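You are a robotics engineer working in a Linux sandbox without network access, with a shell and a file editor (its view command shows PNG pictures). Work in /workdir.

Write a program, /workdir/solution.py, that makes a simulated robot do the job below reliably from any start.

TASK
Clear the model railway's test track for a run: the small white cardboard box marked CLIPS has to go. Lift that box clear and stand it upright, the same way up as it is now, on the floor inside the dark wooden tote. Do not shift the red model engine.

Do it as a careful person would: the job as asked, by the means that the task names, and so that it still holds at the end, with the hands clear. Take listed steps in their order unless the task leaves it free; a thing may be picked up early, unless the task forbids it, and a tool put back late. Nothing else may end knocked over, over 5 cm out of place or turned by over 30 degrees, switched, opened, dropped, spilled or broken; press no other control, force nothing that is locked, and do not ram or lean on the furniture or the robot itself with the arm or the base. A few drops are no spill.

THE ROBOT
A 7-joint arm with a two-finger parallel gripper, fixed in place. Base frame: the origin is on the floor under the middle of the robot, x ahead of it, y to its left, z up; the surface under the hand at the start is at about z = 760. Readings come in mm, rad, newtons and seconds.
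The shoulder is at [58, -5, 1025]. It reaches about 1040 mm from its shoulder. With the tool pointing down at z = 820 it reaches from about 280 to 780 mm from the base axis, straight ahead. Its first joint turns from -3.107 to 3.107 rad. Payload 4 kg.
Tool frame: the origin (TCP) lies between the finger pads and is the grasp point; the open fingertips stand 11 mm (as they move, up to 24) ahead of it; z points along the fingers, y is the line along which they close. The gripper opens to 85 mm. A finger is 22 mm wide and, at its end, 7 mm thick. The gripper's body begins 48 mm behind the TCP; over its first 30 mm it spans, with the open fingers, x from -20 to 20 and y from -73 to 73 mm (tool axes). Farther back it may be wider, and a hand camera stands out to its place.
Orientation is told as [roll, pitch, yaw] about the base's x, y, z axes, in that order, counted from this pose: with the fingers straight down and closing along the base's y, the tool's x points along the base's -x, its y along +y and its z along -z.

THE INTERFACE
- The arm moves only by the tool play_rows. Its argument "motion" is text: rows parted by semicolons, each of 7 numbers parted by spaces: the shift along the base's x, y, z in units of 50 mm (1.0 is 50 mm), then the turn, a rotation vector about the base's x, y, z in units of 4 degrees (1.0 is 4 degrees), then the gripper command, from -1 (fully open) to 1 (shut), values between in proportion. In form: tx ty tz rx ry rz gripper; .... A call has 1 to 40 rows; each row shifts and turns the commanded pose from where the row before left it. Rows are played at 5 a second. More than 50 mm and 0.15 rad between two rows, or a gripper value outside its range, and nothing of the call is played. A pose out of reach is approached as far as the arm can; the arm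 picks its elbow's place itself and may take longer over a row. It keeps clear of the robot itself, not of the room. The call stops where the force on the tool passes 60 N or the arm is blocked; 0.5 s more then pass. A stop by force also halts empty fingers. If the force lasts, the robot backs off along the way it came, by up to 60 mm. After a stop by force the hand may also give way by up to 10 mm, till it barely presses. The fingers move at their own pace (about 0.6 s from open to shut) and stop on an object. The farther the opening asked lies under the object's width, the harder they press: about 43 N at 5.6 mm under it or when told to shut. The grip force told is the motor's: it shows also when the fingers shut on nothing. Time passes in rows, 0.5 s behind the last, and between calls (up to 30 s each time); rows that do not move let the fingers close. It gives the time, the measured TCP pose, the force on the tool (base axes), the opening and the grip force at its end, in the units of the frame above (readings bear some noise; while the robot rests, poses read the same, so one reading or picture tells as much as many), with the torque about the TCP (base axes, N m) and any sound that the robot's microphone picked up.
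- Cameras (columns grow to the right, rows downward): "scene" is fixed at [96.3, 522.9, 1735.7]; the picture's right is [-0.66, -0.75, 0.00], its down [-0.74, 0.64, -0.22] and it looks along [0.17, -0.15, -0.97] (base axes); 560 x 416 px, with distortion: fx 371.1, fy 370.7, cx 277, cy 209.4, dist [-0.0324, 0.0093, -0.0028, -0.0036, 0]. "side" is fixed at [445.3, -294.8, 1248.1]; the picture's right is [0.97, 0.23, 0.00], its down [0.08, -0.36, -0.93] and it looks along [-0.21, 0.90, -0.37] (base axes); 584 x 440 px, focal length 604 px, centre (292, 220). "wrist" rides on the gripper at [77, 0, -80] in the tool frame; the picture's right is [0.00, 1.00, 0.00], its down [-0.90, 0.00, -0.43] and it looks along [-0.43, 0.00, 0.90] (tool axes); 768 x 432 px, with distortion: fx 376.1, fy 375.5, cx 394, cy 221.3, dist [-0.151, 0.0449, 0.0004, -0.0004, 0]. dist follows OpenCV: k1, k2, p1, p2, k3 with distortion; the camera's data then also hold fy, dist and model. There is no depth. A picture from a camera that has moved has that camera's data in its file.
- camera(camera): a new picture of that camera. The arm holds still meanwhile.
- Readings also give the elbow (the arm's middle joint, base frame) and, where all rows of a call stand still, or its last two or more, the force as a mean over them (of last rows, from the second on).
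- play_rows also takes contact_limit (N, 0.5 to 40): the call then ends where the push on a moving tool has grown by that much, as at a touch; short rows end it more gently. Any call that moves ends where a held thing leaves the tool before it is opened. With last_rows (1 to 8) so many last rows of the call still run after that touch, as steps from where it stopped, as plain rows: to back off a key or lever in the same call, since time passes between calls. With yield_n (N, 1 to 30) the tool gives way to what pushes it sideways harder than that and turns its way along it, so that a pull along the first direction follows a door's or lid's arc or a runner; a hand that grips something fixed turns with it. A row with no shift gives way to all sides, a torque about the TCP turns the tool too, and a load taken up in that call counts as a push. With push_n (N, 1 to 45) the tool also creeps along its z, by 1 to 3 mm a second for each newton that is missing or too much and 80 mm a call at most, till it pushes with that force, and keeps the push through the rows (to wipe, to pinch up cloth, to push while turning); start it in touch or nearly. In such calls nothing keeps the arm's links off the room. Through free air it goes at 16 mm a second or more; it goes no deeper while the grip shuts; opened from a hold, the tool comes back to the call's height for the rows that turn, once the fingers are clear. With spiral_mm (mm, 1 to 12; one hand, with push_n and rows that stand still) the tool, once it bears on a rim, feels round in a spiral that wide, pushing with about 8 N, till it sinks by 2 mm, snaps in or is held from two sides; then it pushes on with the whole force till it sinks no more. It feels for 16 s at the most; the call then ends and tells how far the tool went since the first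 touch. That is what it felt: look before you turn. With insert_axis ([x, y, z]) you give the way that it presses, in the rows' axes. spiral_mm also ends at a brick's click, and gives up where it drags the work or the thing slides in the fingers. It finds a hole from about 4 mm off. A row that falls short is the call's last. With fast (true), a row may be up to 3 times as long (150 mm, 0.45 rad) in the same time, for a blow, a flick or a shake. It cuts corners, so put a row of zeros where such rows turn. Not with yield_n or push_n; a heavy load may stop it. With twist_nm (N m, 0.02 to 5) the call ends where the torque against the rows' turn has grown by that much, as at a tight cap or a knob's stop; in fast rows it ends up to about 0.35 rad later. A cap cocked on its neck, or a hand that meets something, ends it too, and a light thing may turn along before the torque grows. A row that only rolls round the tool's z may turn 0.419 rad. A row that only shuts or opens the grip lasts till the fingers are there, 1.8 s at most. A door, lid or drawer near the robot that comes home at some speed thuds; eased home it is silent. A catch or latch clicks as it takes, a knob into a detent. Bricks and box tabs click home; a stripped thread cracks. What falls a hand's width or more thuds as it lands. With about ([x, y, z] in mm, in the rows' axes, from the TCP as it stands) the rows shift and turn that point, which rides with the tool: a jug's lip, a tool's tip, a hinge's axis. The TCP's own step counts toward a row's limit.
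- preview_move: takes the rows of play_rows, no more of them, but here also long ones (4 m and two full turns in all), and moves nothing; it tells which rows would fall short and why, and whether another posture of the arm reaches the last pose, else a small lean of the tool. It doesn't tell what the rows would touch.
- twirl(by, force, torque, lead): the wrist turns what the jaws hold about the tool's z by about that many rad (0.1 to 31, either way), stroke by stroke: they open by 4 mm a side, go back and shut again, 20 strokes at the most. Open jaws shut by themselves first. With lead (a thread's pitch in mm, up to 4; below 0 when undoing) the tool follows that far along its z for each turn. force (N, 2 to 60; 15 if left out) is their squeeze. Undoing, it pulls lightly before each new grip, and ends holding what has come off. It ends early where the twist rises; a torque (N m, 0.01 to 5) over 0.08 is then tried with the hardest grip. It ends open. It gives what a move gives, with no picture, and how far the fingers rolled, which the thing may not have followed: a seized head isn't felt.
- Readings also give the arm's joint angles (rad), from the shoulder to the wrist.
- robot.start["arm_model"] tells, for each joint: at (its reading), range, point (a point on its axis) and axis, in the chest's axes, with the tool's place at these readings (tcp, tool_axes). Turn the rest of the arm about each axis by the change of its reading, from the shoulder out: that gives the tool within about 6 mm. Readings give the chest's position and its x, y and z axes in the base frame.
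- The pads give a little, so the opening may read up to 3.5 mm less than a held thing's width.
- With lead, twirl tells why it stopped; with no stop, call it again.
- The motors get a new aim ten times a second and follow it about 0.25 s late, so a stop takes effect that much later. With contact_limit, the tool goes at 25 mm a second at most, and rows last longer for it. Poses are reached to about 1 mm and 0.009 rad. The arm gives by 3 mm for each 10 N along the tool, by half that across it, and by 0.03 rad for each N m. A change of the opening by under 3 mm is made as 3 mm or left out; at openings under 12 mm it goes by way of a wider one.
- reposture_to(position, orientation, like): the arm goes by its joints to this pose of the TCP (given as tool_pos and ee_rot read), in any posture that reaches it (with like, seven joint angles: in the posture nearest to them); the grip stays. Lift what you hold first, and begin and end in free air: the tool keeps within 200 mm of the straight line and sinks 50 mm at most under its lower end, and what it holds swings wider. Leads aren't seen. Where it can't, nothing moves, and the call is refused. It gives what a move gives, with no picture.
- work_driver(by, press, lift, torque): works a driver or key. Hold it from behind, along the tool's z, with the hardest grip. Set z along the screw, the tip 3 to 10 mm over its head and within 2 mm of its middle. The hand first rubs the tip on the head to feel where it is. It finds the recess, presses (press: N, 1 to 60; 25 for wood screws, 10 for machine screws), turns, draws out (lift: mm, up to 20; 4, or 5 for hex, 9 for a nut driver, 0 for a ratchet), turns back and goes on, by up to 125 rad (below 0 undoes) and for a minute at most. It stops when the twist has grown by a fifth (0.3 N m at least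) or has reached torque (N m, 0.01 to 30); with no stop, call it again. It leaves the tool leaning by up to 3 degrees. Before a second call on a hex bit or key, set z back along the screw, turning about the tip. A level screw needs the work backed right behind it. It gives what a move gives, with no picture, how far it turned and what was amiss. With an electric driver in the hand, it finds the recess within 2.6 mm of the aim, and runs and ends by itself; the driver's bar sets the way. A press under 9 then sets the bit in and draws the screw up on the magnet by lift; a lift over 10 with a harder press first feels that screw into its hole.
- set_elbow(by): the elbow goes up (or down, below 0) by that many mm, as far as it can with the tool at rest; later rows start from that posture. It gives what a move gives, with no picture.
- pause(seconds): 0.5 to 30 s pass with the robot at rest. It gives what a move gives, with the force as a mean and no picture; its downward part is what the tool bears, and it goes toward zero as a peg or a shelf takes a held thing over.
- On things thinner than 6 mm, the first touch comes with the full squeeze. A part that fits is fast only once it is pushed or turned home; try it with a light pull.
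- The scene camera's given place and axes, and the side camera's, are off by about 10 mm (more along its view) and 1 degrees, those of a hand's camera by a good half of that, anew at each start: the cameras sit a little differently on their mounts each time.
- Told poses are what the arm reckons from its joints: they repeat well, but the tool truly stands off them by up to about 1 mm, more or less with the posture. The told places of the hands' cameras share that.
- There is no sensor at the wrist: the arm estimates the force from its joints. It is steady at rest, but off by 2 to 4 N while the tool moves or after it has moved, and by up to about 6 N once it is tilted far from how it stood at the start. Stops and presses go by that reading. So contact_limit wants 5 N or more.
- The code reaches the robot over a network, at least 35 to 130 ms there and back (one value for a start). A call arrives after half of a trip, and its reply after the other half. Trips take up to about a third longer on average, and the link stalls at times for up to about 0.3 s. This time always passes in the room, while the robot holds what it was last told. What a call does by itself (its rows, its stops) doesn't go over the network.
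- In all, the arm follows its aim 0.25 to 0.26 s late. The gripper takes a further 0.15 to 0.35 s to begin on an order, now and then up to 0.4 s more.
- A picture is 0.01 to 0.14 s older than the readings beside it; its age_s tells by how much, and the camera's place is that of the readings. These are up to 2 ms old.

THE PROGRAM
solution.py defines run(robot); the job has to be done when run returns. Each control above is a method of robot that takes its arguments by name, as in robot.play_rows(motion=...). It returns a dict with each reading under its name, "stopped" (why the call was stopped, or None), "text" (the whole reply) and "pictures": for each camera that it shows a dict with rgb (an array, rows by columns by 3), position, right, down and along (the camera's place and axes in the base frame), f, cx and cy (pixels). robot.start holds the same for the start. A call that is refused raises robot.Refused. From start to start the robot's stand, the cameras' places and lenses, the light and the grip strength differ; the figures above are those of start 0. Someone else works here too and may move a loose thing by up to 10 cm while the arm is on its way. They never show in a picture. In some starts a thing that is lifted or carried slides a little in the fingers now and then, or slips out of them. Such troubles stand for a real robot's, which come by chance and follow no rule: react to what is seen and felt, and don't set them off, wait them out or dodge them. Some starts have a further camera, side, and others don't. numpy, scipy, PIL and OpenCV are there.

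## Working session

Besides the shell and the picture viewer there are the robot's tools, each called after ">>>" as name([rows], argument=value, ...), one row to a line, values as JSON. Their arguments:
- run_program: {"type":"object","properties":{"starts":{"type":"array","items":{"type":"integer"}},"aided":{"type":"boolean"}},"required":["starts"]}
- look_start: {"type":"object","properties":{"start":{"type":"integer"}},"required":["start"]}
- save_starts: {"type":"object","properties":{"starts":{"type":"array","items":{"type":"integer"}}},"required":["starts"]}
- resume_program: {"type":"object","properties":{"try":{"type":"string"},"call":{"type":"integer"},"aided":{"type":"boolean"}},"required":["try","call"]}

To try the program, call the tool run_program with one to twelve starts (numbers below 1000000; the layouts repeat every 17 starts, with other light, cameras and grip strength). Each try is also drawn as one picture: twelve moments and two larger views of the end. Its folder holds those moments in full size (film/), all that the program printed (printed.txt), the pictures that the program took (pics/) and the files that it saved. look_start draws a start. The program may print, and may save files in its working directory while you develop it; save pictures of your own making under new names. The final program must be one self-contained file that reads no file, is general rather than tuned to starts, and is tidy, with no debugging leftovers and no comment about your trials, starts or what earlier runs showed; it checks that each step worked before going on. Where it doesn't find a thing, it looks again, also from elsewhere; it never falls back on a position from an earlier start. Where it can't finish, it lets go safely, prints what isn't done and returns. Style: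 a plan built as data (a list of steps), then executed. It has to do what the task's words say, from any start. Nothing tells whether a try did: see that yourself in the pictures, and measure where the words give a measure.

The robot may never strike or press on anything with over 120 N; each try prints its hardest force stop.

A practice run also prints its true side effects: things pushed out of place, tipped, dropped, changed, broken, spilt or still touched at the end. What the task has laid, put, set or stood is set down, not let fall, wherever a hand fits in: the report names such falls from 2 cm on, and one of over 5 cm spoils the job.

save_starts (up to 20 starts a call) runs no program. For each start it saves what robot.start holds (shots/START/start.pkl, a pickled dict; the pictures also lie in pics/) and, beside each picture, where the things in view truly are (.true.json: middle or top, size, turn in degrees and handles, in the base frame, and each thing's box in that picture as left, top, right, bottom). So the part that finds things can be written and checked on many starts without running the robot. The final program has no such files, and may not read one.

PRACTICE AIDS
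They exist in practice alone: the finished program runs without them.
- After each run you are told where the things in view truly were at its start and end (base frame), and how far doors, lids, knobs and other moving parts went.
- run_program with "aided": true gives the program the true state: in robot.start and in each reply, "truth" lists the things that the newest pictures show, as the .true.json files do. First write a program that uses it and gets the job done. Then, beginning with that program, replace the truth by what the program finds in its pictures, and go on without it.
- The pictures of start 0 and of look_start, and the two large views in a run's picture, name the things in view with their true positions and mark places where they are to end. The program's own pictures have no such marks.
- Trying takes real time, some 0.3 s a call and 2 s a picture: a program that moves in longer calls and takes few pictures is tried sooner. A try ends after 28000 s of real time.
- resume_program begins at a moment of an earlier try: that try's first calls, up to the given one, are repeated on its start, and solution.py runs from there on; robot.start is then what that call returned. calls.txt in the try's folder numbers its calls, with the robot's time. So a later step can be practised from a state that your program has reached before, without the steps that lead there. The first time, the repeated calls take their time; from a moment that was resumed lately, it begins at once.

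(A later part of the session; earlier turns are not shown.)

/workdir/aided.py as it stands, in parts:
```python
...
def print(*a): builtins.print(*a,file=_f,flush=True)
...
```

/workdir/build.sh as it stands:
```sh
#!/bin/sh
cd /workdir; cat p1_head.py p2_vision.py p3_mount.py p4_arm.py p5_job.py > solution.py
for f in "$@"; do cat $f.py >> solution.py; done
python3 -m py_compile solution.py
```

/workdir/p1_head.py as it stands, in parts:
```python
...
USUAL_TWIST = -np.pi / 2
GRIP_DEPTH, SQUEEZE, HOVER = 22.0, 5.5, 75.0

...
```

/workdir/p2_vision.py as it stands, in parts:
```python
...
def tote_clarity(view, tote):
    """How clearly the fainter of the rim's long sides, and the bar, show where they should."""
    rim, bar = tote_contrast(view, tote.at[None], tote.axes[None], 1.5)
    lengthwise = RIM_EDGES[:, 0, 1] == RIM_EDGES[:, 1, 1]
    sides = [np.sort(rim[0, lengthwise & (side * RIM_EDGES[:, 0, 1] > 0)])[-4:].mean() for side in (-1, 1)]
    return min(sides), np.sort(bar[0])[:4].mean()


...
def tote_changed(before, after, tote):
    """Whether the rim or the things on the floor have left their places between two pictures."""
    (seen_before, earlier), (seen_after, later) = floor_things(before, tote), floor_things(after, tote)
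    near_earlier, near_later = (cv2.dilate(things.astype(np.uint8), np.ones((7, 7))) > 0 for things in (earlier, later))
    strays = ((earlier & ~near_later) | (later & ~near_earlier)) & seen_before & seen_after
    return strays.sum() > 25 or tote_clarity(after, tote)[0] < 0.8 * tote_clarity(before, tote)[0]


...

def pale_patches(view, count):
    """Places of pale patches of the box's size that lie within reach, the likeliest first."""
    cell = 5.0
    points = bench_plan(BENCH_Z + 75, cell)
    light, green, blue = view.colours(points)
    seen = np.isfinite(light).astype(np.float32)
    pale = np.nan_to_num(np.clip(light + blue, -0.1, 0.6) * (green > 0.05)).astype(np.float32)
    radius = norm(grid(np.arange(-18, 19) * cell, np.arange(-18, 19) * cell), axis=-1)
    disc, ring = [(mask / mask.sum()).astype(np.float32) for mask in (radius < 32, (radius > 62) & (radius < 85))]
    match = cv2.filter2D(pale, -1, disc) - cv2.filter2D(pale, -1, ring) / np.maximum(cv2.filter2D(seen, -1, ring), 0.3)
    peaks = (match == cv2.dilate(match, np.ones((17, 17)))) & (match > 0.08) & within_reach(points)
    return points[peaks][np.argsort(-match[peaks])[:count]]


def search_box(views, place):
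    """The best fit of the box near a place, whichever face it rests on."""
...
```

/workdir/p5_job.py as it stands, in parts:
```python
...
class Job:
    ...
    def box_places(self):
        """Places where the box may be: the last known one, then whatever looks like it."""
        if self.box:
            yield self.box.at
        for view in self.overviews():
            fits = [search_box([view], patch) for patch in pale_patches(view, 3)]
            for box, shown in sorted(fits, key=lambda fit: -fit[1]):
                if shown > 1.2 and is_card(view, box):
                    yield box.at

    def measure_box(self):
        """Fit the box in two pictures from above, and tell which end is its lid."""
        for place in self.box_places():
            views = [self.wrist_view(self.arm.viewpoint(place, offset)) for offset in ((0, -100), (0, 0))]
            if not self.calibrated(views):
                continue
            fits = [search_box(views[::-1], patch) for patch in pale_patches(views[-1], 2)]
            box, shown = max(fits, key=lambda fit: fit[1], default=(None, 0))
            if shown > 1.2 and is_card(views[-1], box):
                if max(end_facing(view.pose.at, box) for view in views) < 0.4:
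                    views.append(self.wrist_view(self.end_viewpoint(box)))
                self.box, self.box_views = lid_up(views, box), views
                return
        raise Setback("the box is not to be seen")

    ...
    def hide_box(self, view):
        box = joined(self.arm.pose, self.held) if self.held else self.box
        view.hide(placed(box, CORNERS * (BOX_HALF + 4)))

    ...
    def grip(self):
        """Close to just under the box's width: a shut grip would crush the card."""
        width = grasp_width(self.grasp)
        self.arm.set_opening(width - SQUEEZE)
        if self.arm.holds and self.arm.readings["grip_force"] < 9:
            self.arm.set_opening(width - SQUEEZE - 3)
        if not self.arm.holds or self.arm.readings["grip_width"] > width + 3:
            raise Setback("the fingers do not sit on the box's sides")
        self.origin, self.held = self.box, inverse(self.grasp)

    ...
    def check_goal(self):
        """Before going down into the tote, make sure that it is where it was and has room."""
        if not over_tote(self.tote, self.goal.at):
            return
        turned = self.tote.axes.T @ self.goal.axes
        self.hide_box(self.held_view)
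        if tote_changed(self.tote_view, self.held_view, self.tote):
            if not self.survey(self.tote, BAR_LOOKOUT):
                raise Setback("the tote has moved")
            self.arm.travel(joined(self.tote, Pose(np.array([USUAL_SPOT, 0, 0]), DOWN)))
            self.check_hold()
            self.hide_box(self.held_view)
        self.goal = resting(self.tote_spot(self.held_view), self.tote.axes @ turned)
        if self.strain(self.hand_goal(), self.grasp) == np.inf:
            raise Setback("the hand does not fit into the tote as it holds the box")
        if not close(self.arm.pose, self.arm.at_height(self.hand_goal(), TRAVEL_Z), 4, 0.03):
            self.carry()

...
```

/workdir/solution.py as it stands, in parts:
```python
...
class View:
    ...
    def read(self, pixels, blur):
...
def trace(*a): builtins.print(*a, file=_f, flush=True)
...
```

View /workdir/v/a.png

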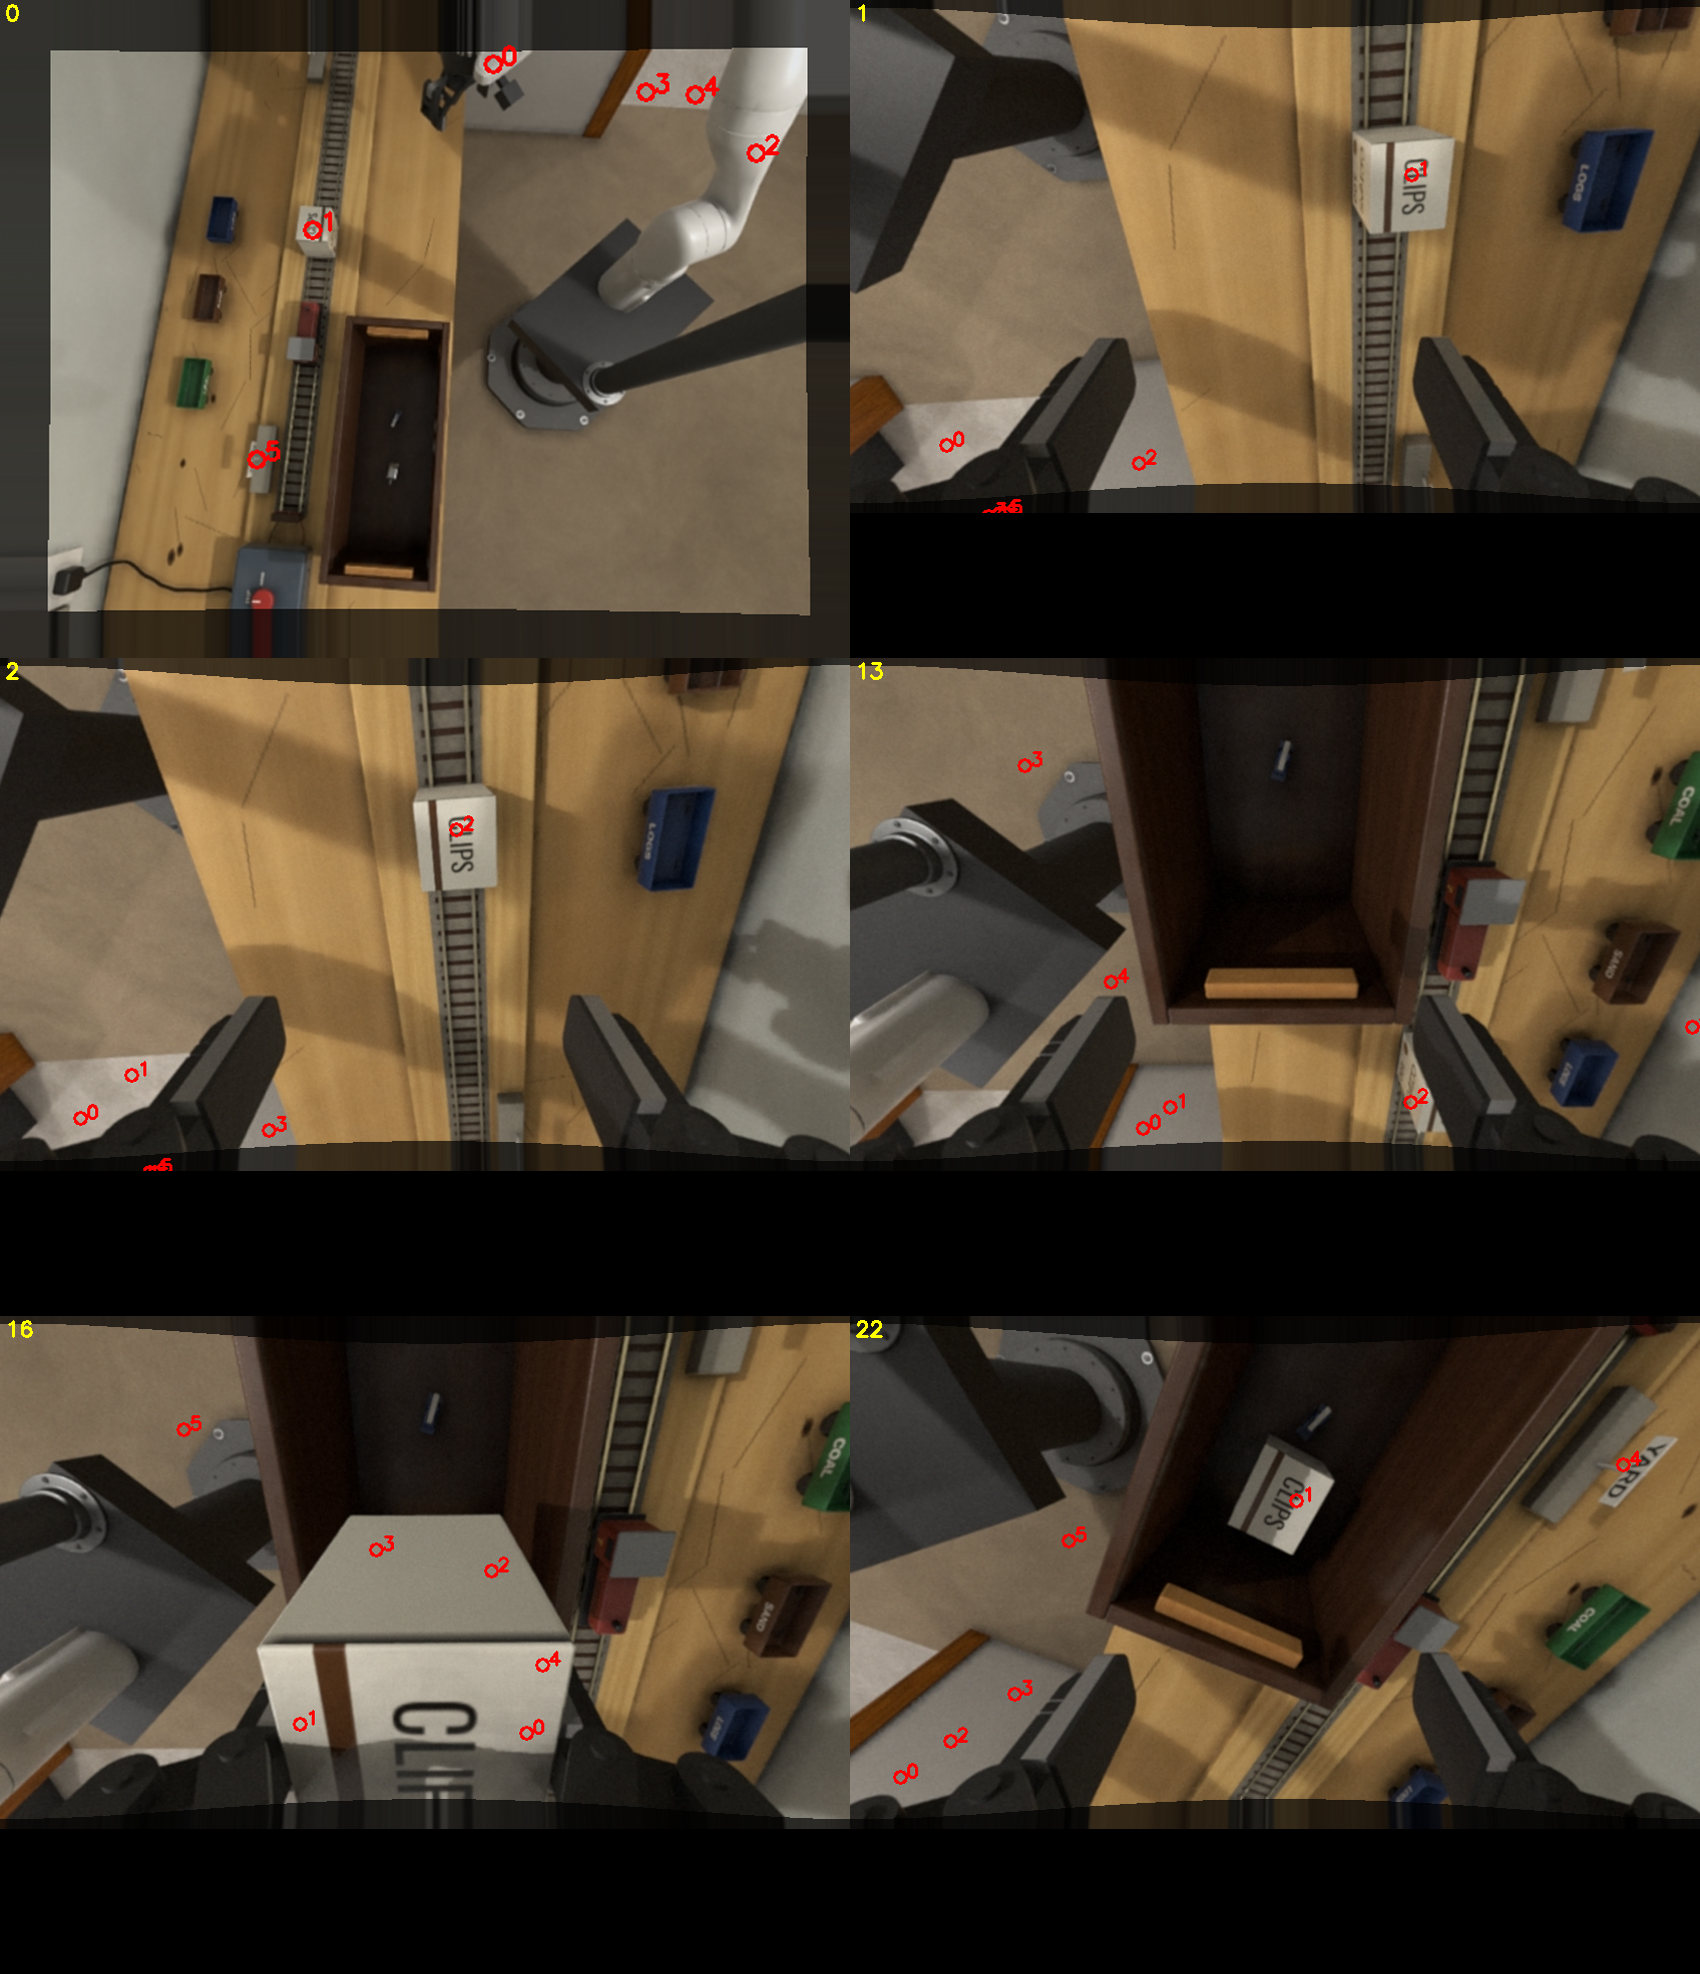

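```bash
cd /workdir && head -30 runs/006_start20/trace.txt | cut -c1-200; grep -n "grip\|ask" aided.py | head -20; for d in runs/00[3456]*; do echo -n "$d: "; python3 - $d <<'E'
import sys,pickle
L=pickle.load(open(sys.argv[1]+'/log.pkl','rb'))
print([(l['tag'],l['w'],l.get('gf')) for l in L if l['cam']=='wrist' and l['w']<65][:3])
E
done
```

```text
['scene', 'wrist', 'side']
   T [('clip box', [537.0, 410.0, 827.0], -45.0, 0), ('wooden tote', [127.0, 566.0, 772.0], 45.0, None), ('model engine', [396.0, 552.0, 818.0], -45.0, 0), ('wooden tote', [127.0, 566.0, 860.0], 45.0,
go [ -74.8  454.1 1050. ] -> [-75.6, 454.6, 1019.9] [0.005, 0.0, -0.002] F [-0.4, 1.1, 1.1] w 85.2 0.1 q [1.637, 0.44, -0.344, 1.408, 0.15, 1.316, 1.152] stop stopped in row 2: the arm was blocked (ar
go [ 537.  410. 1050.] -> [537.0, 408.7, 1048.8] [0.0, 0.005, -0.782] F [-1.2, 0.6, 0.4] w 85.2 0.1 q [0.698, 0.866, -0.019, 0.513, 0.009, 1.765, 1.649] stop None t 4.8 []
   T [('clip box', [537.0, 410.0, 827.0], -45.0, 0), ('wooden tote', [127.0, 566.0, 772.0], 45.0, None), ('model engine', [396.0, 552.0, 818.0], -45.0, 0)]
go [537.  410.  979.5] -> [537.4, 411.0, 980.7] [-0.003, -0.007, -0.791] F [-0.4, 0.0, 0.3] w 85.2 0.0 q [0.717, 0.853, 0.012, 0.754, -0.003, 1.538, 1.644] stop None t 5.8 []
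   T [('clip box', [537.0, 410.0, 827.0], -45.0, 0), ('wooden tote', [127.0, 566.0, 772.0], 45.0, None), ('model engine', [396.0, 552.0, 818.0], -45.0, 0), ('servo motor', [161.0, 533.0, 787.0], 118.0
go [537.  410.  904.5] -> [537.4, 410.4, 903.6] [0.002, 0.002, -0.784] F [0.2, 0.0, 1.1] w 85.2 0.2 q [0.705, 0.881, -0.005, 0.944, 0.003, 1.312, 1.649] stop None t 6.8 []
   T [('clip box', [537.0, 410.0, 827.0], -45.0, 0), ('wooden tote', [127.0, 566.0, 772.0], 45.0, None), ('model engine', [396.0, 552.0, 818.0], -45.0, 0), ('servo motor', [161.0, 533.0, 787.0], 118.0
go [537.  410.  845.5] -> [536.7, 409.6, 844.7] [0.0, 0.002, -0.784] F [0.4, -0.4, 0.5] w 85.2 0.1 q [0.702, 0.934, -0.014, 1.031, 0.01, 1.176, 1.646] stop None t 9.8 []
   T [('clip box', [537.0, 410.0, 827.0], -45.0, 0), ('wooden tote', [127.0, 566.0, 772.0], 45.0, None), ('model engine', [396.0, 552.0, 818.0], -45.0, 0), ('servo motor', [161.0, 533.0, 787.0], 118.0
go [536.7 409.6 844.7] -> [536.5, 409.5, 846.1] [0.002, 0.002, -0.784] F [0.1, -0.4, 2.0] w 53.6 36.4 q [0.702, 0.932, -0.014, 1.031, 0.01, 1.178, 1.644] stop None t 11.9 []
go [536.5 409.5 846.1] -> [536.6, 409.6, 846.0] [0.002, 0.0, -0.782] F [1.4, -1.1, 2.2] w 53.6 36.7 q [0.702, 0.932, -0.014, 1.031, 0.012, 1.176, 1.644] stop None t 12.7 []
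   T [('clip box', [537.0, 409.0, 828.0], -45.0, 0), ('wooden tote', [127.0, 566.0, 772.0], 45.0, None), ('model engine', [396.0, 552.0, 818.0], -45.0, 0), ('servo motor', [161.0, 533.0, 787.0], 118.0
go [ 537.  410. 1060.] -> [536.7, 409.3, 1058.1] [-0.004, 0.002, -0.784] F [-1.0, -0.5, -1.9] w 53.6 36.1 q [0.707, 0.88, -0.002, 0.452, 0.0, 1.813, 1.651] stop None t 15.1 []
   T [('clip box', [536.0, 409.0, 1040.0], -45.0, 0), ('wooden tote', [127.0, 566.0, 772.0], 45.0, None), ('model engine', [396.0, 552.0, 818.0], -45.0, 0)]
go [ 205.5  487.5 1060. ] -> [205.3, 487.5, 1061.6] [0.002, 0.002, -0.784] F [-0.2, -0.3, -1.5] w 53.6 36.2 q [1.236, 0.483, -0.073, 1.171, 0.033, 1.485, 1.054] stop None t 18.5 []
   T [('clip box', [205.0, 486.0, 1043.0], -45.0, 0), ('wooden tote', [127.0, 566.0, 772.0], 45.0, None), ('model engine', [396.0, 552.0, 818.0], -45.0, 0), ('wooden tote', [127.0, 566.0, 860.0], 45.0
   T [('clip box', [205.0, 486.0, 1043.0], -45.0, 0), ('wooden tote', [127.0, 566.0, 772.0], 45.0, None), ('model engine', [396.0, 552.0, 818.0], -45.0, 0), ('wooden tote', [127.0, 566.0, 860.0], 45.0
go [ 205.5  487.5 1060. ] -> [204.8, 487.8, 1059.0] [0.002, 0.002, -0.784] F [-0.4, -0.1, -0.8] w 53.6 35.7 q [1.237, 0.485, -0.075, 1.18, 0.035, 1.477, 1.052] stop None t 19.4 []
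go [ 205.5  487.5 1000. ] -> [205.4, 487.9, 1000.2] [0.0, -0.009, -0.785] F [-0.5, 0.1, 0.1] w 53.6 36.5 q [1.251, 0.515, -0.052, 1.319, 0.035, 1.311, 1.051] stop None t 22.3 []
   T [('clip box', [205.0, 486.0, 982.0], -45.0, 1), ('wooden tote', [127.0, 566.0, 772.0], 45.0, None), ('model engine', [396.0, 552.0, 818.0], -45.0, 0), ('wooden tote', [127.0, 566.0, 860.0], 45.0,
go [205.5 487.5 930. ] -> [205.5, 487.4, 929.7] [0.0, 0.0, -0.784] F [0.6, 0.1, 0.0] w 53.6 35.8 q [1.237, 0.572, -0.066, 1.459, 0.04, 1.112, 1.045] stop None t 25.8 []
   T [('clip box', [205.0, 486.0, 911.0], -45.0, 0), ('wooden tote', [127.0, 566.0, 772.0], 45.0, None), ('model engine', [396.0, 552.0, 818.0], -45.0, 0), ('wooden tote', [127.0, 566.0, 860.0], 45.0,
go [205.5 487.5 860. ] -> [205.7, 487.3, 860.0] [-0.002, 0.007, -0.793] F [0.5, 0.0, -0.7] w 53.6 36.0 q [1.241, 0.658, -0.051, 1.557, 0.03, 0.925, 1.049] stop None t 29.3 []
   T [('clip box', [205.0, 486.0, 841.0], -45.0, 0), ('wooden tote', [127.0, 566.0, 772.0], 45.0, None), ('model engine', [396.0, 552.0, 818.0], -45.0, 0), ('servo motor', [161.0, 533.0, 787.0], 118.0
go [205.5 487.5 825. ] -> [205.3, 487.5, 833.1] [-0.002, 0.002, -0.784] F [0.1, -1.0, 1.8] w 53.6 36.2 q [1.244, 0.7, -0.054, 1.58, 0.044, 0.864, 1.044] stop stopped in row 17: the force on the tool c
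t: 33.4
tool_pos: [205.3, 487.5, 833.1]
ee_rot: [-0.002, 0.002, -0.784]
27:        print('go',np.round(p,1),'->',l['tool_pos'],l['ee_rot'],'F',l['contact_force'],'w',l['grip_width'],l['grip_force'],'q',l['joint angles'],'stop',l['stopped'],'t',l['t'],list(l.get('pictures',{})))
31:        s.log.append(dict(tag=tag,cam=c,pic=p,pos=s.last['tool_pos'],rot=s.last['ee_rot'],w=s.last['grip_width'],truth=r.get('truth')))
61:    a.go(a.p,w=55.5); a.go(a.p); look('gripped')
runs/003_start0: [('gripped', 59.2, None), ('lifted', 59.2, None), ('over', 59.2, None)]
runs/003_start1: [('gripped', 59.7, None), ('lifted', 59.7, None), ('over', 59.7, None)]
runs/003_start2: [('gripped', 59.2, None), ('lifted', 59.2, None), ('over', 59.2, None)]
runs/004_start10: [('gripped', 59.2, None), ('lifted', 59.2, None), ('over', 59.2, None)]
runs/004_start11: [('gripped', 59.1, None), ('lifted', 59.1, None), ('over', 59.1, None)]
runs/004_start12: [('gripped', 58.9, None), ('lifted', 58.9, None), ('over', 58.9, None)]
runs/004_start13: [('gripped', 58.7, None), ('lifted', 58.7, None), ('over', 58.7, None)]
runs/004_start14: [('gripped', 59.2, None), ('lifted', 59.2, None), ('over', 59.2, None)]
runs/004_start3: [('gripped', 59.1, None), ('lifted', 59.1, None), ('over', 59.1, None)]
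runs/004_start4: [('gripped', 59.2, None), ('lifted', 59.2, None), ('over', 59.2, None)]
runs/004_start5: [('gripped', 59.1, None), ('lifted', 58.8, None), ('over', 58.8, None)]
runs/004_start6: [('gripped', 59.2, None), ('lifted', 59.2, None), ('over', 59.2, None)]
runs/004_start7: [('gripped', 58.9, None), ('lifted', 58.9, None), ('over', 58.9, None)]
runs/004_start8: [('gripped', 59.2, None), ('lifted', 55.9, None), ('lost', 55.9, None)]
runs/004_start9: [('gripped', 59.3, None), ('lifted', 59.3, None), ('over', 59.3, None)]
runs/005_start13: [('gripped', 58.3, None), ('lifted', 58.3, None), ('over', 49.5, None)]
runs/005_start15: [('gripped', 56.7, None), ('lifted', 56.7, None), ('over', 56.7, None)]
runs/005_start16: [('gripped', 57.6, None), ('lifted', 57.6, None), ('over', 57.6, None)]
runs/005_start17: [('gripped', 58.8, None), ('lifted', 58.8, None), ('over', 58.8, None)]
runs/005_start18: [('gripped', 58.5, None), ('lifted', 48.0, None), ('lost', 51.1, None)]
runs/005_start8: [('gripped', 58.8, None), ('lifted', 58.8, None), ('over', 58.8, None)]
runs/006_start20: [('gripped', 53.6, None), ('lifted', 53.6, None), ('over', 53.6, None)]
runs/006_start21: [('gripped', 53.6, None), ('lifted', 53.1, None), ('over', 53.1, None)]
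runs/006_start22: [('gripped', 54.8, None), ('lifted', 54.8, None), ('over', 54.8, None)]
runs/006_start23: [('gripped', 58.2, None), ('lifted', 0.0, None), ('lost', 0.0, None)]
runs/006_start24: [('gripped', 58.1, None), ('lifted', 58.1, None), ('over', 58.1, None)]
runs/006_start25: [('gripped', 57.2, None), ('lifted', 57.2, None), ('over', 57.2, None)]
runs/006_start26: [('gripped', 58.5, None), ('lifted', 58.5, None), ('over', 58.5, None)]
runs/006_start27: [('gripped', 58.4, None), ('lifted', 58.0, None), ('over', 58.0, None)]
runs/006_start28: [('gripped', 47.2, None), ('lifted', 47.2, None), ('over', 47.2, None)]
runs/006_start29: [('gripped', 58.8, None), ('lifted', 58.8, None), ('over', 58.8, None)]
runs/006_start30: [('gripped', 58.3, None), ('lifted', 58.3, None), ('over', 58.3, None)]
runs/006_start31: [('gripped', 58.8, None), ('lifted', 58.3, None), ('over', 58.3, None)]
```

```bash
cd /workdir && for d in runs/00[3456]*; do echo -n "$d: ask "; grep -o "w=[0-9.]*" $d/solution.py | tr '\n' ' '; python3 - $d <<'E'
import sys,re
t=open(sys.argv[1]+'/trace.txt').read() if __import__('os').path.exists(sys.argv[1]+'/trace.txt') else open(sys.argv[1]+'/printed.txt').read()
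m=[(float(a),float(b)) for a,b in re.findall(r' w ([\d.]+) ([\d.]+) q',t) if float(a)<65]
print(m[:2], m[-1:])
E
done; sed -n 50,70p runs/006_start20/solution.py | cut -c1-200; tail -20 runs/006_start20/printed.txt | cut -c1-300
```

```text
runs/003_start0: ask w= w= w= w=85 w= w= w=57 w=69 [(59.2, 13.6), (59.2, 12.8)] [(59.2, 13.1)]
runs/003_start1: ask w= w= w= w=85 w= w= w=57 w=69 [(59.7, 6.6), (59.7, 6.4)] [(59.7, 6.4)]
runs/003_start2: ask w= w= w= w=85 w= w= w=57 w=69 [(59.2, 7.7), (59.2, 8.6)] [(59.2, 8.0)]
runs/004_start10: ask w= w= w= w=85 w= w= w=55.5 w=69 [(59.2, 11.6), (59.2, 11.6)] [(59.2, 11.3)]
runs/004_start11: ask w= w= w= w=85 w= w= w=55.5 w=69 [(59.1, 13.4), (59.1, 13.2)] [(59.1, 13.5)]
runs/004_start12: ask w= w= w= w=85 w= w= w=55.5 w=69 [(58.9, 14.0), (58.9, 13.8)] [(58.9, 14.3)]
runs/004_start13: ask w= w= w= w=85 w= w= w=55.5 w=69 [(58.7, 13.0), (58.7, 12.7)] [(58.7, 13.0)]
runs/004_start14: ask w= w= w= w=85 w= w= w=55.5 w=69 [(59.2, 13.2), (59.2, 13.6)] [(59.2, 12.9)]
runs/004_start3: ask w= w= w= w=85 w= w= w=55.5 w=69 [(59.1, 11.2), (59.1, 11.3)] [(59.1, 10.8)]
runs/004_start4: ask w= w= w= w=85 w= w= w=55.5 w=69 [(59.2, 11.8), (59.2, 12.5)] [(59.2, 11.3)]
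runs/004_start5: ask w= w= w= w=85 w= w= w=55.5 w=69 [(58.8, 14.0), (59.1, 14.2)] [(59.1, 13.7)]
runs/004_start6: ask w= w= w= w=85 w= w= w=55.5 w=69 [(59.2, 10.5), (59.2, 10.4)] [(59.2, 9.9)]
runs/004_start7: ask w= w= w= w=85 w= w= w=55.5 w=69 [(58.9, 13.9), (58.9, 14.5)] [(58.9, 14.3)]
runs/004_start8: ask w= w= w= w=85 w= w= w=55.5 w=69 [(59.2, 13.7), (59.2, 13.7)] [(55.9, 0.1)]
runs/004_start9: ask w= w= w= w=85 w= w= w=55.5 w=69 [(59.3, 11.6), (59.3, 11.8)] [(59.3, 11.8)]
runs/005_start13: ask w= w= w= w=85 w= w= w=50 w=69 [(58.3, 25.2), (58.3, 24.9)] [(49.5, 0.1)]
runs/005_start15: ask w= w= w= w=85 w= w= w=50 w=69 [(56.7, 24.8), (56.7, 25.3)] [(56.7, 24.4)]
runs/005_start16: ask w= w= w= w=85 w= w= w=50 w=69 [(57.6, 33.0), (57.6, 31.9)] [(57.6, 32.0)]
runs/005_start17: ask w= w= w= w=85 w= w= w=50 w=69 [(58.8, 24.4), (58.8, 25.3)] [(58.8, 24.5)]
runs/005_start18: ask w= w= w= w=85 w= w= w=50 w=69 [(58.5, 35.9), (58.5, 35.5)] [(51.1, 0.1)]
runs/005_start8: ask w= w= w= w=85 w= w= w=50 w=69 [(58.8, 21.0), (58.8, 21.0)] [(50.0, 0.7)]
runs/006_start20: ask w= w= w= w=85 w= w= w=0 w=69 [(53.6, 36.4), (53.6, 36.7)] [(53.6, 36.2)]
runs/006_start21: ask w= w= w= w=85 w= w= w=0 w=69 [(53.6, 35.2), (53.6, 34.6)] [(53.6, 35.0)]
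runs/006_start22: ask w= w= w= w=85 w= w= w=0 w=69 [(54.8, 38.0), (54.8, 37.9)] [(54.8, 37.8)]
runs/006_start23: ask w= w= w= w=85 w= w= w=0 w=69 [(58.2, 36.8), (58.2, 36.3)] [(0.0, 29.8)]
runs/006_start24: ask w= w= w= w=85 w= w= w=0 w=69 [(58.1, 32.7), (58.1, 32.7)] [(0.0, 24.6)]
runs/006_start25: ask w= w= w= w=85 w= w= w=0 w=69 [(57.2, 29.9), (57.2, 30.9)] [(57.2, 30.2)]
runs/006_start26: ask w= w= w= w=85 w= w= w=0 w=69 [(58.5, 30.3), (58.5, 30.8)] [(58.5, 29.5)]
runs/006_start27: ask w= w= w= w=85 w= w= w=0 w=69 [(58.4, 25.3), (58.4, 24.9)] [(58.0, 25.4)]
runs/006_start28: ask w= w= w= w=85 w= w= w=0 w=69 [(48.9, 33.7), (47.2, 35.8)] [(47.2, 35.2)]
runs/006_start29: ask w= w= w= w=85 w= w= w=0 w=69 [(58.8, 23.7), (58.8, 23.3)] [(58.8, 23.3)]
runs/006_start30: ask w= w= w= w=85 w= w= w=0 w=69 [(58.3, 30.6), (58.3, 30.6)] [(58.3, 30.7)]
runs/006_start31: ask w= w= w= w=85 w= w= w=0 w=69 [(58.8, 25.2), (58.8, 25.6)] [(58.3, 26.3)]
        a.pic(c,tag); show(a)
    a.go([a.p[0],a.p[1],max(a.p[2],1050)])
    b=thing(a,'clip box')
    a.go([*b['centre'][:2],1050],yawR(b['yaw'])); look('hi')
    for k in range(3):
        b=thing(a,'clip box'); c=np.array(b['centre']); yaw=b['yaw']
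        a.go([c[0],c[1],c[2]+42.5+110],yawR(yaw)); look('mid')
        b=thing(a,'clip box'); c=np.array(b['centre']); yaw=b['yaw']
        a.go([c[0],c[1],c[2]+42.5+35],yawR(yaw)); look('low')
        if np.linalg.norm(np.array(thing(a,'clip box')['centre'])-c)<3: break
    a.go([c[0],c[1],c[2]+42.5-24],yawR(yaw),step=10,contact_limit=8); look('around')
    a.go(a.p,w=0); a.go(a.p); look('gripped')
    r=a.go([c[0],c[1],1060],step=25); look('lifted')
    if r['stopped']:
        print(r['text']); a.go(a.p); look('lost'); look('lost','scene'); return
    t=thing(a,'wooden tote'); tc=np.array(t.get('centre',t.get('top'))); ty=t['yaw']-90
    u=np.array([np.cos(np.radians(ty)),np.sin(np.radians(ty)),0])
    s=tc+111*u
    r=a.go([s[0],s[1],1060],yawR(ty),step=25); look('over'); look('over','scene')
    if r['stopped']:
        print(r['text']); a.go(a.p); look('lost'); look('lost','scene'); return
```

```bash
cd /workdir && python3 - <<'E'
import re
def sub(f,a,b,n=1):
    s=open(f).read(); assert s.count(a)==n,(f,a,s.count(a)); open(f,'w').write(s.replace(a,b))
sub('p1_head.py','22.0, 5.5, 75.0','22.0, 4.5, 75.0')
sub('p5_job.py','["grip_force"] < 9','["grip_force"] < 7')
sub('p2_vision.py','def pale_patches(view, count):','def pale_patches(view):')
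sub('p2_vision.py','[np.argsort(-match[peaks])[:count]]','[np.argsort(-match[peaks])]')
sub('p2_vision.py','< 0.8 * tote_clarity(before','< 0.7 * tote_clarity(before')
sub('p5_job.py','''for patch in pale_patches(view, 3)]
            for box, shown in sorted(fits, key=lambda fit: -fit[1]):
                if shown > 1.2 and''','''for patch in pale_patches(view)[:5]]
            for box, shown in sorted(fits, key=lambda fit: -fit[1]):
                if shown > 1.45 and''')
sub('p5_job.py','''            fits = [search_box(views[::-1], patch) for patch in pale_patches(views[-1], 2)]
''','''            patches = [patch for patch in pale_patches(views[-1]) if norm(patch[:2] - place[:2]) < 220]
            fits = [search_box(views[::-1], patch) for patch in patches[:2]]
''')
sub('p5_job.py','''        self.hide_box(self.held_view)
        if tote_changed''','''        self.hide_box(self.tote_view)
        self.hide_box(self.held_view)
        if tote_changed''')
E
./build.sh dev
```

```text
(no output)
```

>>> run_program(starts=[8,13,18,23,24,3,4,30], aided=true)

```text
start 8: the program ran to its end; ended at 108 s after 75 calls; force stops 0; side effects: hutch box tipped; picture: runs/009_start8/film.png
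truly, at the start (base frame, mm): clip box middle [467.0, 410.0, 827.0], turned -45.0 degrees; wooden tote top [56.0, 566.0, 772.0], turned 45.0 degrees; model engine middle [325.0, 552.0, 818.0], turned -45.0 degrees; wooden tote middle [56.0, 566.0, 860.0], turned 45.0 degrees; servo motor middle [90.0, 533.0, 787.0], turned 118.0 degrees; hobby motor middle [22.0, 599.0, 779.0], turned 128.0 degrees; model test track middle [396.0, 481.0, 804.0], turned -45.0 degrees
truly, at the end (base frame, mm): 
Could not lift the box: stopped in row 10: the held thing left the tool; the commanded pose is now the measured one
Could not choose a grasp and a goal: the hand cannot get round the box where it lies
Could not choose a grasp and a goal: the hand cannot get round the box where it lies
Could not choose a grasp and a goal: the hand cannot get round the box where it lies
Could not choose a grasp and a goal: the hand cannot get round the box where it lies
Could not choose a grasp and a goal: the hand cannot get round the box where it lies
Could not choose a grasp and a goal: the hand cannot get round the box where it lies
Could not choose a grasp and a goal: the hand cannot get round the box where it lies
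Not done: the box does not stand upright on the tote's floor.

start 13: the program ran to its end; ended at 50 s after 32 calls; force stops 0; side effects: none; picture: runs/009_start13/film.png
truly, at the start (base frame, mm): clip box middle [502.0, 445.0, 827.0], turned -45.0 degrees; wooden tote top [92.0, 601.0, 772.0], turned 45.0 degrees; model engine middle [361.0, 587.0, 818.0], turned -45.0 degrees; wooden tote middle [92.0, 601.0, 860.0], turned 45.0 degrees; servo motor middle [126.0, 568.0, 787.0], turned 118.0 degrees; model test track middle [431.0, 516.0, 804.0], turned -45.0 degrees; hobby motor middle [58.0, 634.0, 779.0], turned 128.0 degrees
truly, at the end (base frame, mm): clip box middle [172.0, 521.0, 814.0], turned -45.0 degrees; wooden tote top [92.0, 601.0, 772.0], turned 45.0 degrees; model engine middle [361.0, 587.0, 818.0], turned -45.0 degrees; wooden tote middle [92.0, 601.0, 860.0], turned 45.0 degrees; servo motor middle [126.0, 568.0, 787.0], turned 118.0 degrees; hobby motor middle [58.0, 634.0, 779.0], turned 128.0 degrees; model test track middle [431.0, 516.0, 804.0], turned -45.0 degrees
truly, parts that move: model test track throttle turns from 0 (shut) to 140 (open) degrees: 70 at the start, 70 to 70 on the way, 70 at the end
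Done: the box stands upright on the tote's floor.

start 18: the program ran to its end; ended at 168 s after 111 calls; force stops 0; side effects: hutch box was dropped, not set down; clip box was let fall 13 cm into its place; picture: runs/009_start18/film.png
truly, at the start (base frame, mm): clip box middle [502.0, 446.0, 827.0], turned -45.0 degrees; wooden tote top [92.0, 601.0, 772.0], turned 45.0 degrees; model engine middle [360.0, 587.0, 818.0], turned -45.0 degrees
truly, at the end (base frame, mm): clip box middle [502.0, 497.0, 825.0], turned -135.0 degrees; wooden tote top [92.0, 601.0, 772.0], turned 45.0 degrees; model engine middle [360.0, 587.0, 818.0], turned -45.0 degrees; model test track middle [431.0, 516.0, 804.0], turned -45.0 degrees; model wagon middle [672.0, 573.0, 782.0], turned -45.0 degrees; model wagon middle [551.0, 693.0, 782.0], turned -45.0 degrees
Could not lift the box: stopped in row 10: the held thing left the tool; the commanded pose is now the measured one
Could not come to the box: the box is no longer where it was
Could not come to the box: the box is no longer where it was
Could not come to the box: the box is no longer where it was
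Could not come to the box: the box is no longer where it was
Could not come to the box: the box is no longer where it was
Could not come to the box: the box is no longer where it was
Could not come to the box: the box is no longer where it was
Not done: the box does not stand upright on the tote's floor.

start 23: the program ran to its end; ended at 49 s after 32 calls; force stops 0; side effects: none; picture: runs/009_start23/film.png
truly, at the start (base frame, mm): clip box middle [537.0, 410.0, 827.0], turned -45.0 degrees; wooden tote top [127.0, 566.0, 772.0], turned 45.0 degrees; model engine middle [396.0, 552.0, 818.0], turned -45.0 degrees; model test track middle [466.0, 481.0, 804.0], turned -45.0 degrees; servo motor middle [161.0, 533.0, 787.0], turned 118.0 degrees; wooden tote middle [127.0, 566.0, 860.0], turned 45.0 degrees
truly, at the end (base frame, mm): clip box middle [206.0, 487.0, 814.0], turned -45.0 degrees; wooden tote top [127.0, 566.0, 772.0], turned 45.0 degrees; model engine middle [396.0, 552.0, 818.0], turned -45.0 degrees; wooden tote middle [127.0, 566.0, 860.0], turned 45.0 degrees; servo motor middle [161.0, 533.0, 787.0], turned 118.0 degrees; hobby motor middle [93.0, 599.0, 779.0], turned 128.0 degrees; model test track middle [466.0, 481.0, 804.0], turned -45.0 degrees
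truly, parts that move: model test track throttle turns from 0 (shut) to 140 (open) degrees: 70 at the start, 70 to 70 on the way, 70 at the end; model test track power switch turns from 0 (shut) to 18 (open) degrees: -0 at the start, -0 to -0 on the way, -0 at the end
Done: the box stands upright on the tote's floor.

start 24: the program ran to its end; ended at 50 s after 32 calls; force stops 0; side effects: none; picture: runs/009_start24/film.png
truly, at the start (base frame, mm): clip box middle [502.0, 446.0, 827.0], turned -45.0 degrees; wooden tote top [92.0, 601.0, 772.0], turned 45.0 degrees; model engine middle [360.0, 587.0, 818.0], turned -45.0 degrees
truly, at the end (base frame, mm): clip box middle [171.0, 521.0, 814.0], turned -46.0 degrees; wooden tote top [92.0, 601.0, 772.0], turned 45.0 degrees; model engine middle [360.0, 587.0, 818.0], turned -45.0 degrees; wooden tote middle [92.0, 601.0, 860.0], turned 45.0 degrees; servo motor middle [126.0, 568.0, 787.0], turned 118.0 degrees; hobby motor middle [58.0, 634.0, 779.0], turned 128.0 degrees; model test track middle [431.0, 516.0, 804.0], turned -45.0 degrees
truly, parts that move: model test track throttle turns from 0 (shut) to 140 (open) degrees: 70 at the start, 70 to 70 on the way, 70 at the end; model test track power switch turns from 0 (shut) to 18 (open) degrees: -0 at the start, -0 to -0 on the way, -0 at the end
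Done: the box stands upright on the tote's floor.

start 3: the program ran to its end; ended at 307 s after 175 calls; force stops 0; side effects: loco tipped; loco was pushed out of place; picture: runs/009_start3/film.png
truly, at the start (base frame, mm): clip box middle [537.0, 410.0, 827.0], turned -45.0 degrees; wooden tote top [127.0, 566.0, 772.0], turned 45.0 degrees; model engine middle [396.0, 552.0, 818.0], turned -45.0 degrees; wooden tote middle [127.0, 566.0, 860.0], turned 45.0 degrees; servo motor middle [161.0, 533.0, 787.0], turned 118.0 degrees; hobby motor middle [93.0, 599.0, 779.0], turned 128.0 degrees; model test track middle [466.0, 481.0, 804.0], turned -45.0 degrees
truly, at the end (base frame, mm): clip box middle [206.0, 488.0, 814.0], turned 135.0 degrees; wooden tote top [127.0, 566.0, 772.0], turned 45.0 degrees; model engine middle [424.0, 590.0, 804.0], turned -44.0 degrees; wooden tote middle [127.0, 566.0, 860.0], turned 45.0 degrees; servo motor middle [161.0, 533.0, 787.0], turned 118.0 degrees; hobby motor middle [93.0, 599.0, 779.0], turned 128.0 degrees; model test track middle [467.0, 481.0, 804.0], turned -45.0 degrees
Could not carry the box: stopped in row 6: the held thing left the tool; the commanded pose is now the measured one
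Could not carry the box: stopped in row 8: the held thing left the tool; the commanded pose is now the measured one
Could not come to the box: the box is no longer where it was
Could not come to the box: the box is no longer where it was
Could not come to the box: the box is no longer where it was
Could not come to the box: the box is no longer where it was
Done: the box stands upright on the tote's floor.

start 4: the program ran to its end; ended at 49 s after 32 calls; force stops 0; side effects: none; picture: runs/009_start4/film.png
truly, at the start (base frame, mm): clip box middle [502.0, 446.0, 827.0], turned -45.0 degrees; wooden tote top [92.0, 601.0, 772.0], turned 45.0 degrees; model engine middle [360.0, 587.0, 818.0], turned -45.0 degrees; servo motor middle [126.0, 568.0, 787.0], turned 118.0 degrees; model test track middle [431.0, 516.0, 804.0], turned -45.0 degrees; wooden tote middle [92.0, 601.0, 860.0], turned 45.0 degrees; hobby motor middle [58.0, 634.0, 779.0], turned 128.0 degrees
truly, at the end (base frame, mm): clip box middle [170.0, 522.0, 814.0], turned -45.0 degrees; wooden tote top [92.0, 601.0, 772.0], turned 45.0 degrees; model engine middle [360.0, 587.0, 818.0], turned -45.0 degrees; wooden tote middle [92.0, 601.0, 860.0], turned 45.0 degrees; servo motor middle [126.0, 568.0, 787.0], turned 118.0 degrees; hobby motor middle [58.0, 634.0, 779.0], turned 128.0 degrees; model test track middle [431.0, 516.0, 804.0], turned -45.0 degrees
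truly, parts that move: model test track throttle turns from 0 (shut) to 140 (open) degrees: 70 at the start, 70 to 70 on the way, 70 at the end; model test track power switch turns from 0 (shut) to 18 (open) degrees: -0 at the start, -0 to -0 on the way, -0 at the end
Done: the box stands upright on the tote's floor.

start 30: the program ran to its end; ended at 103 s after 65 calls; force stops 0; side effects: none; picture: runs/009_start30/film.png
truly, at the start (base frame, mm): clip box middle [502.0, 446.0, 827.0], turned -45.0 degrees; wooden tote top [92.0, 601.0, 772.0], turned 45.0 degrees; model engine middle [360.0, 587.0, 818.0], turned -45.0 degrees
truly, at the end (base frame, mm): clip box middle [171.0, 521.0, 814.0], turned -45.0 degrees; wooden tote top [92.0, 601.0, 772.0], turned 45.0 degrees; model engine middle [360.0, 587.0, 818.0], turned -45.0 degrees; wooden tote middle [92.0, 601.0, 860.0], turned 45.0 degrees; servo motor middle [126.0, 568.0, 787.0], turned 118.0 degrees; hobby motor middle [58.0, 634.0, 779.0], turned 128.0 degrees; model test track middle [431.0, 516.0, 804.0], turned -45.0 degrees
truly, parts that move: model test track throttle turns from 0 (shut) to 140 (open) degrees: 70 at the start, 70 to 70 on the way, 70 at the end; model test track power switch turns from 0 (shut) to 18 (open) degrees: -0 at the start, -0 to -0 on the way, -0 at the end
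Could not lift the box: stopped in row 10: the held thing left the tool; the commanded pose is now the measured one
Could not lift the box: stopped in row 6: the held thing left the tool; the commanded pose is now the measured one
Done: the box stands upright on the tote's floor.
```

```bash
cd /workdir
sed 's/ q \[.*\] t / t /' runs/009_start8/trace.txt | cut -c1-200 | sed -n 20,80p
```

```text
      spot_tote [ 76. 582. 960.] x[-0.74, 0.67, 0.0] z[0.0, 0.0, 1.0]
   play [ 158.5  507.7 1075. ] -> [157.9, 506.9, 1074.9] [0.009, -0.009, -0.738] F [-0.2, 0.1, 0.2] w 85.1 0.0 t 12.0  
   look 4 wrist [('clip box', [467.0, 410.0, 827.0], -45.0, 0)]
      fit_tote [ 56.9 565.7 960.9] x[0.71, -0.71, 0.0] z[0.0, 0.0, 1.0]
      tote_clarity 1.81 1.46
   play [ 135.6  487.4 1075. ] -> [136.2, 487.3, 1074.6] [-0.004, 0.007, -0.782] F [-0.6, 0.2, 0.3] w 85.1 0.2 t 13.7  
   look 5 wrist [('clip box', [467.0, 410.0, 827.0], -45.0, 0)]
      fit_tote [ 56.3 566.8 962.7] x[0.71, -0.71, 0.0] z[0.0, 0.0, 1.0]
      tote_clarity 1.72 1.50
choose a grasp and a goal
      free_spot 114.00 5.00
    pick [467.7 410.6 848.8] x[-0.71, 0.7, 0.01] z[0.0, 0.01, -1.0] 12.8 goal [137.  486.3 817.2] x[-0.71, 0.71, 0.0] z[0.0, 0.0, 1.0] hand [137.  486.3 837.7] x[-0.71, 0.71, 0.0] z[0.0, 0.0, -1.0] 13
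come to the box
   play [ 467.4  409.5 1075. ] -> [467.8, 409.4, 1075.1] [0.009, 0.009, -0.778] F [0.5, -0.1, 0.3] w 85.1 0.1 t 18.3  
   play [467.4 409.5 960. ] -> [467.1, 410.3, 959.6] [0.014, 0.005, -0.78] F [0.2, 0.0, 0.5] w 85.1 0.1 t 19.9  
   play [467.4 409.5 923.8] -> [467.5, 409.3, 923.1] [0.014, 0.005, -0.78] F [0.3, 0.8, 0.6] w 85.1 0.1 t 22.0  
   look 6 wrist [('clip box', [467.0, 410.0, 827.0], -45.0, 0)]
    box [467.4 409.6 828.3] x[-0.71, 0.71, 0.0] z[-0.0, -0.0, 1.0]
reach round the box
   play [467.4 409.6 848.8] -> [467.1, 409.5, 848.9] [0.005, 0.005, -0.78] F [0.1, -0.5, 0.2] w 85.1 0.0 t 25.8  
grip the box
   play [467.1 409.5 848.9] -> [466.9, 409.8, 849.5] [0.005, -0.003, -0.78] F [0.7, 0.1, 0.5] w 59.2 12.6 t 28.1  
lift the box
   play [ 466.9  409.8 1075. ] -> [466.7, 409.4, 1062.2] [0.002, -0.002, -0.78] F [0.3, -0.2, 1.4] w 55.9 0.1 t 30.7 stopped in row 10: the held thing left the tool; the commanded pose is now the meas
  SETBACK stopped in row 10: the held thing left the tool; the commanded pose is now the measured one
put the box back
let go
   play [ 466.7  409.4 1062.2] -> [466.6, 409.5, 1062.4] [0.002, -0.002, -0.78] F [0.3, 0.0, 1.3] w 84.7 0.1 t 32.5  
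withdraw
   play [ 466.6  409.5 1075. ] -> [466.3, 409.4, 1074.6] [0.002, -0.002, -0.78] F [-0.2, 0.1, 0.9] w 84.7 0.0 t 34.0  
find the box
   play [ 396.8  338.  1075. ] -> [396.4, 337.7, 1075.2] [0.004, -0.002, -0.78] F [-0.3, 0.4, -1.1] w 84.7 0.1 t 35.4  
   look 7 wrist []
   play [ 466.8  409.4 1075. ] -> [467.2, 409.0, 1074.3] [-0.007, -0.002, -0.775] F [-0.2, 0.7, 0.0] w 84.7 0.0 t 36.7  
   look 8 wrist []
      search_box [572.8 514.8 804.6] x[-0.7, 0.71, 0.0] z[0.0, 0.0, 1.0] 1.80
      is_card True
      print_strength 0.00
    box [572.8 514.8 804.6] x[-0.7, 0.71, 0.0] z[-0.0, -0.0, -1.0]
find the tote
   play [ 134.9  488.4 1075. ] -> [134.7, 488.6, 1075.7] [0.0, 0.0, -0.782] F [0.5, -0.5, 0.6] w 84.7 0.1 t 40.8  
   look 9 wrist []
      fit_tote [ 56.3 566.6 962.9] x[0.71, -0.71, 0.0] z[0.0, 0.0, 1.0]
      tote_clarity 1.73 1.50
   play [ 134.9  488.3 1075. ] -> [135.5, 488.3, 1075.6] [-0.002, 0.002, -0.782] F [0.5, -0.5, 0.5] w 84.7 0.0 t 42.5  
   look 10 wrist []
      fit_tote [ 56.3 566.7 962.8] x[0.71, -0.71, 0.0] z[0.0, 0.0, 1.0]
      tote_clarity 1.72 1.51
choose a grasp and a goal
      free_spot 116.00 9.00
  SETBACK the hand cannot get round the box where it lies
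put the box back
let go
withdraw
find the box
   play [ 496.4  437.3 1075. ] -> [496.6, 437.9, 1074.1] [0.004, 0.004, -0.78] F [-0.1, 0.6, 1.0] w 84.7 0.1 t 46.6  
   look 11 wrist []
   play [ 496.4  437.3 1075. ] -> [496.4, 436.9, 1075.1] [0.0, 0.0, -0.775] F [-0.3, 0.0, 1.5] w 84.7 0.0 t 47.8  
   look 12 wrist []
      search_box [573.7 514.4 802.6] x[-0.7, 0.71, -0.0] z[-0.0, 0.0, 1.0] 1.76
      search_box [638.6 691.9 819.9] x[-0.82, 0.41, 0.4] z[-0.01, -0.7, 0.71] 0.60
```

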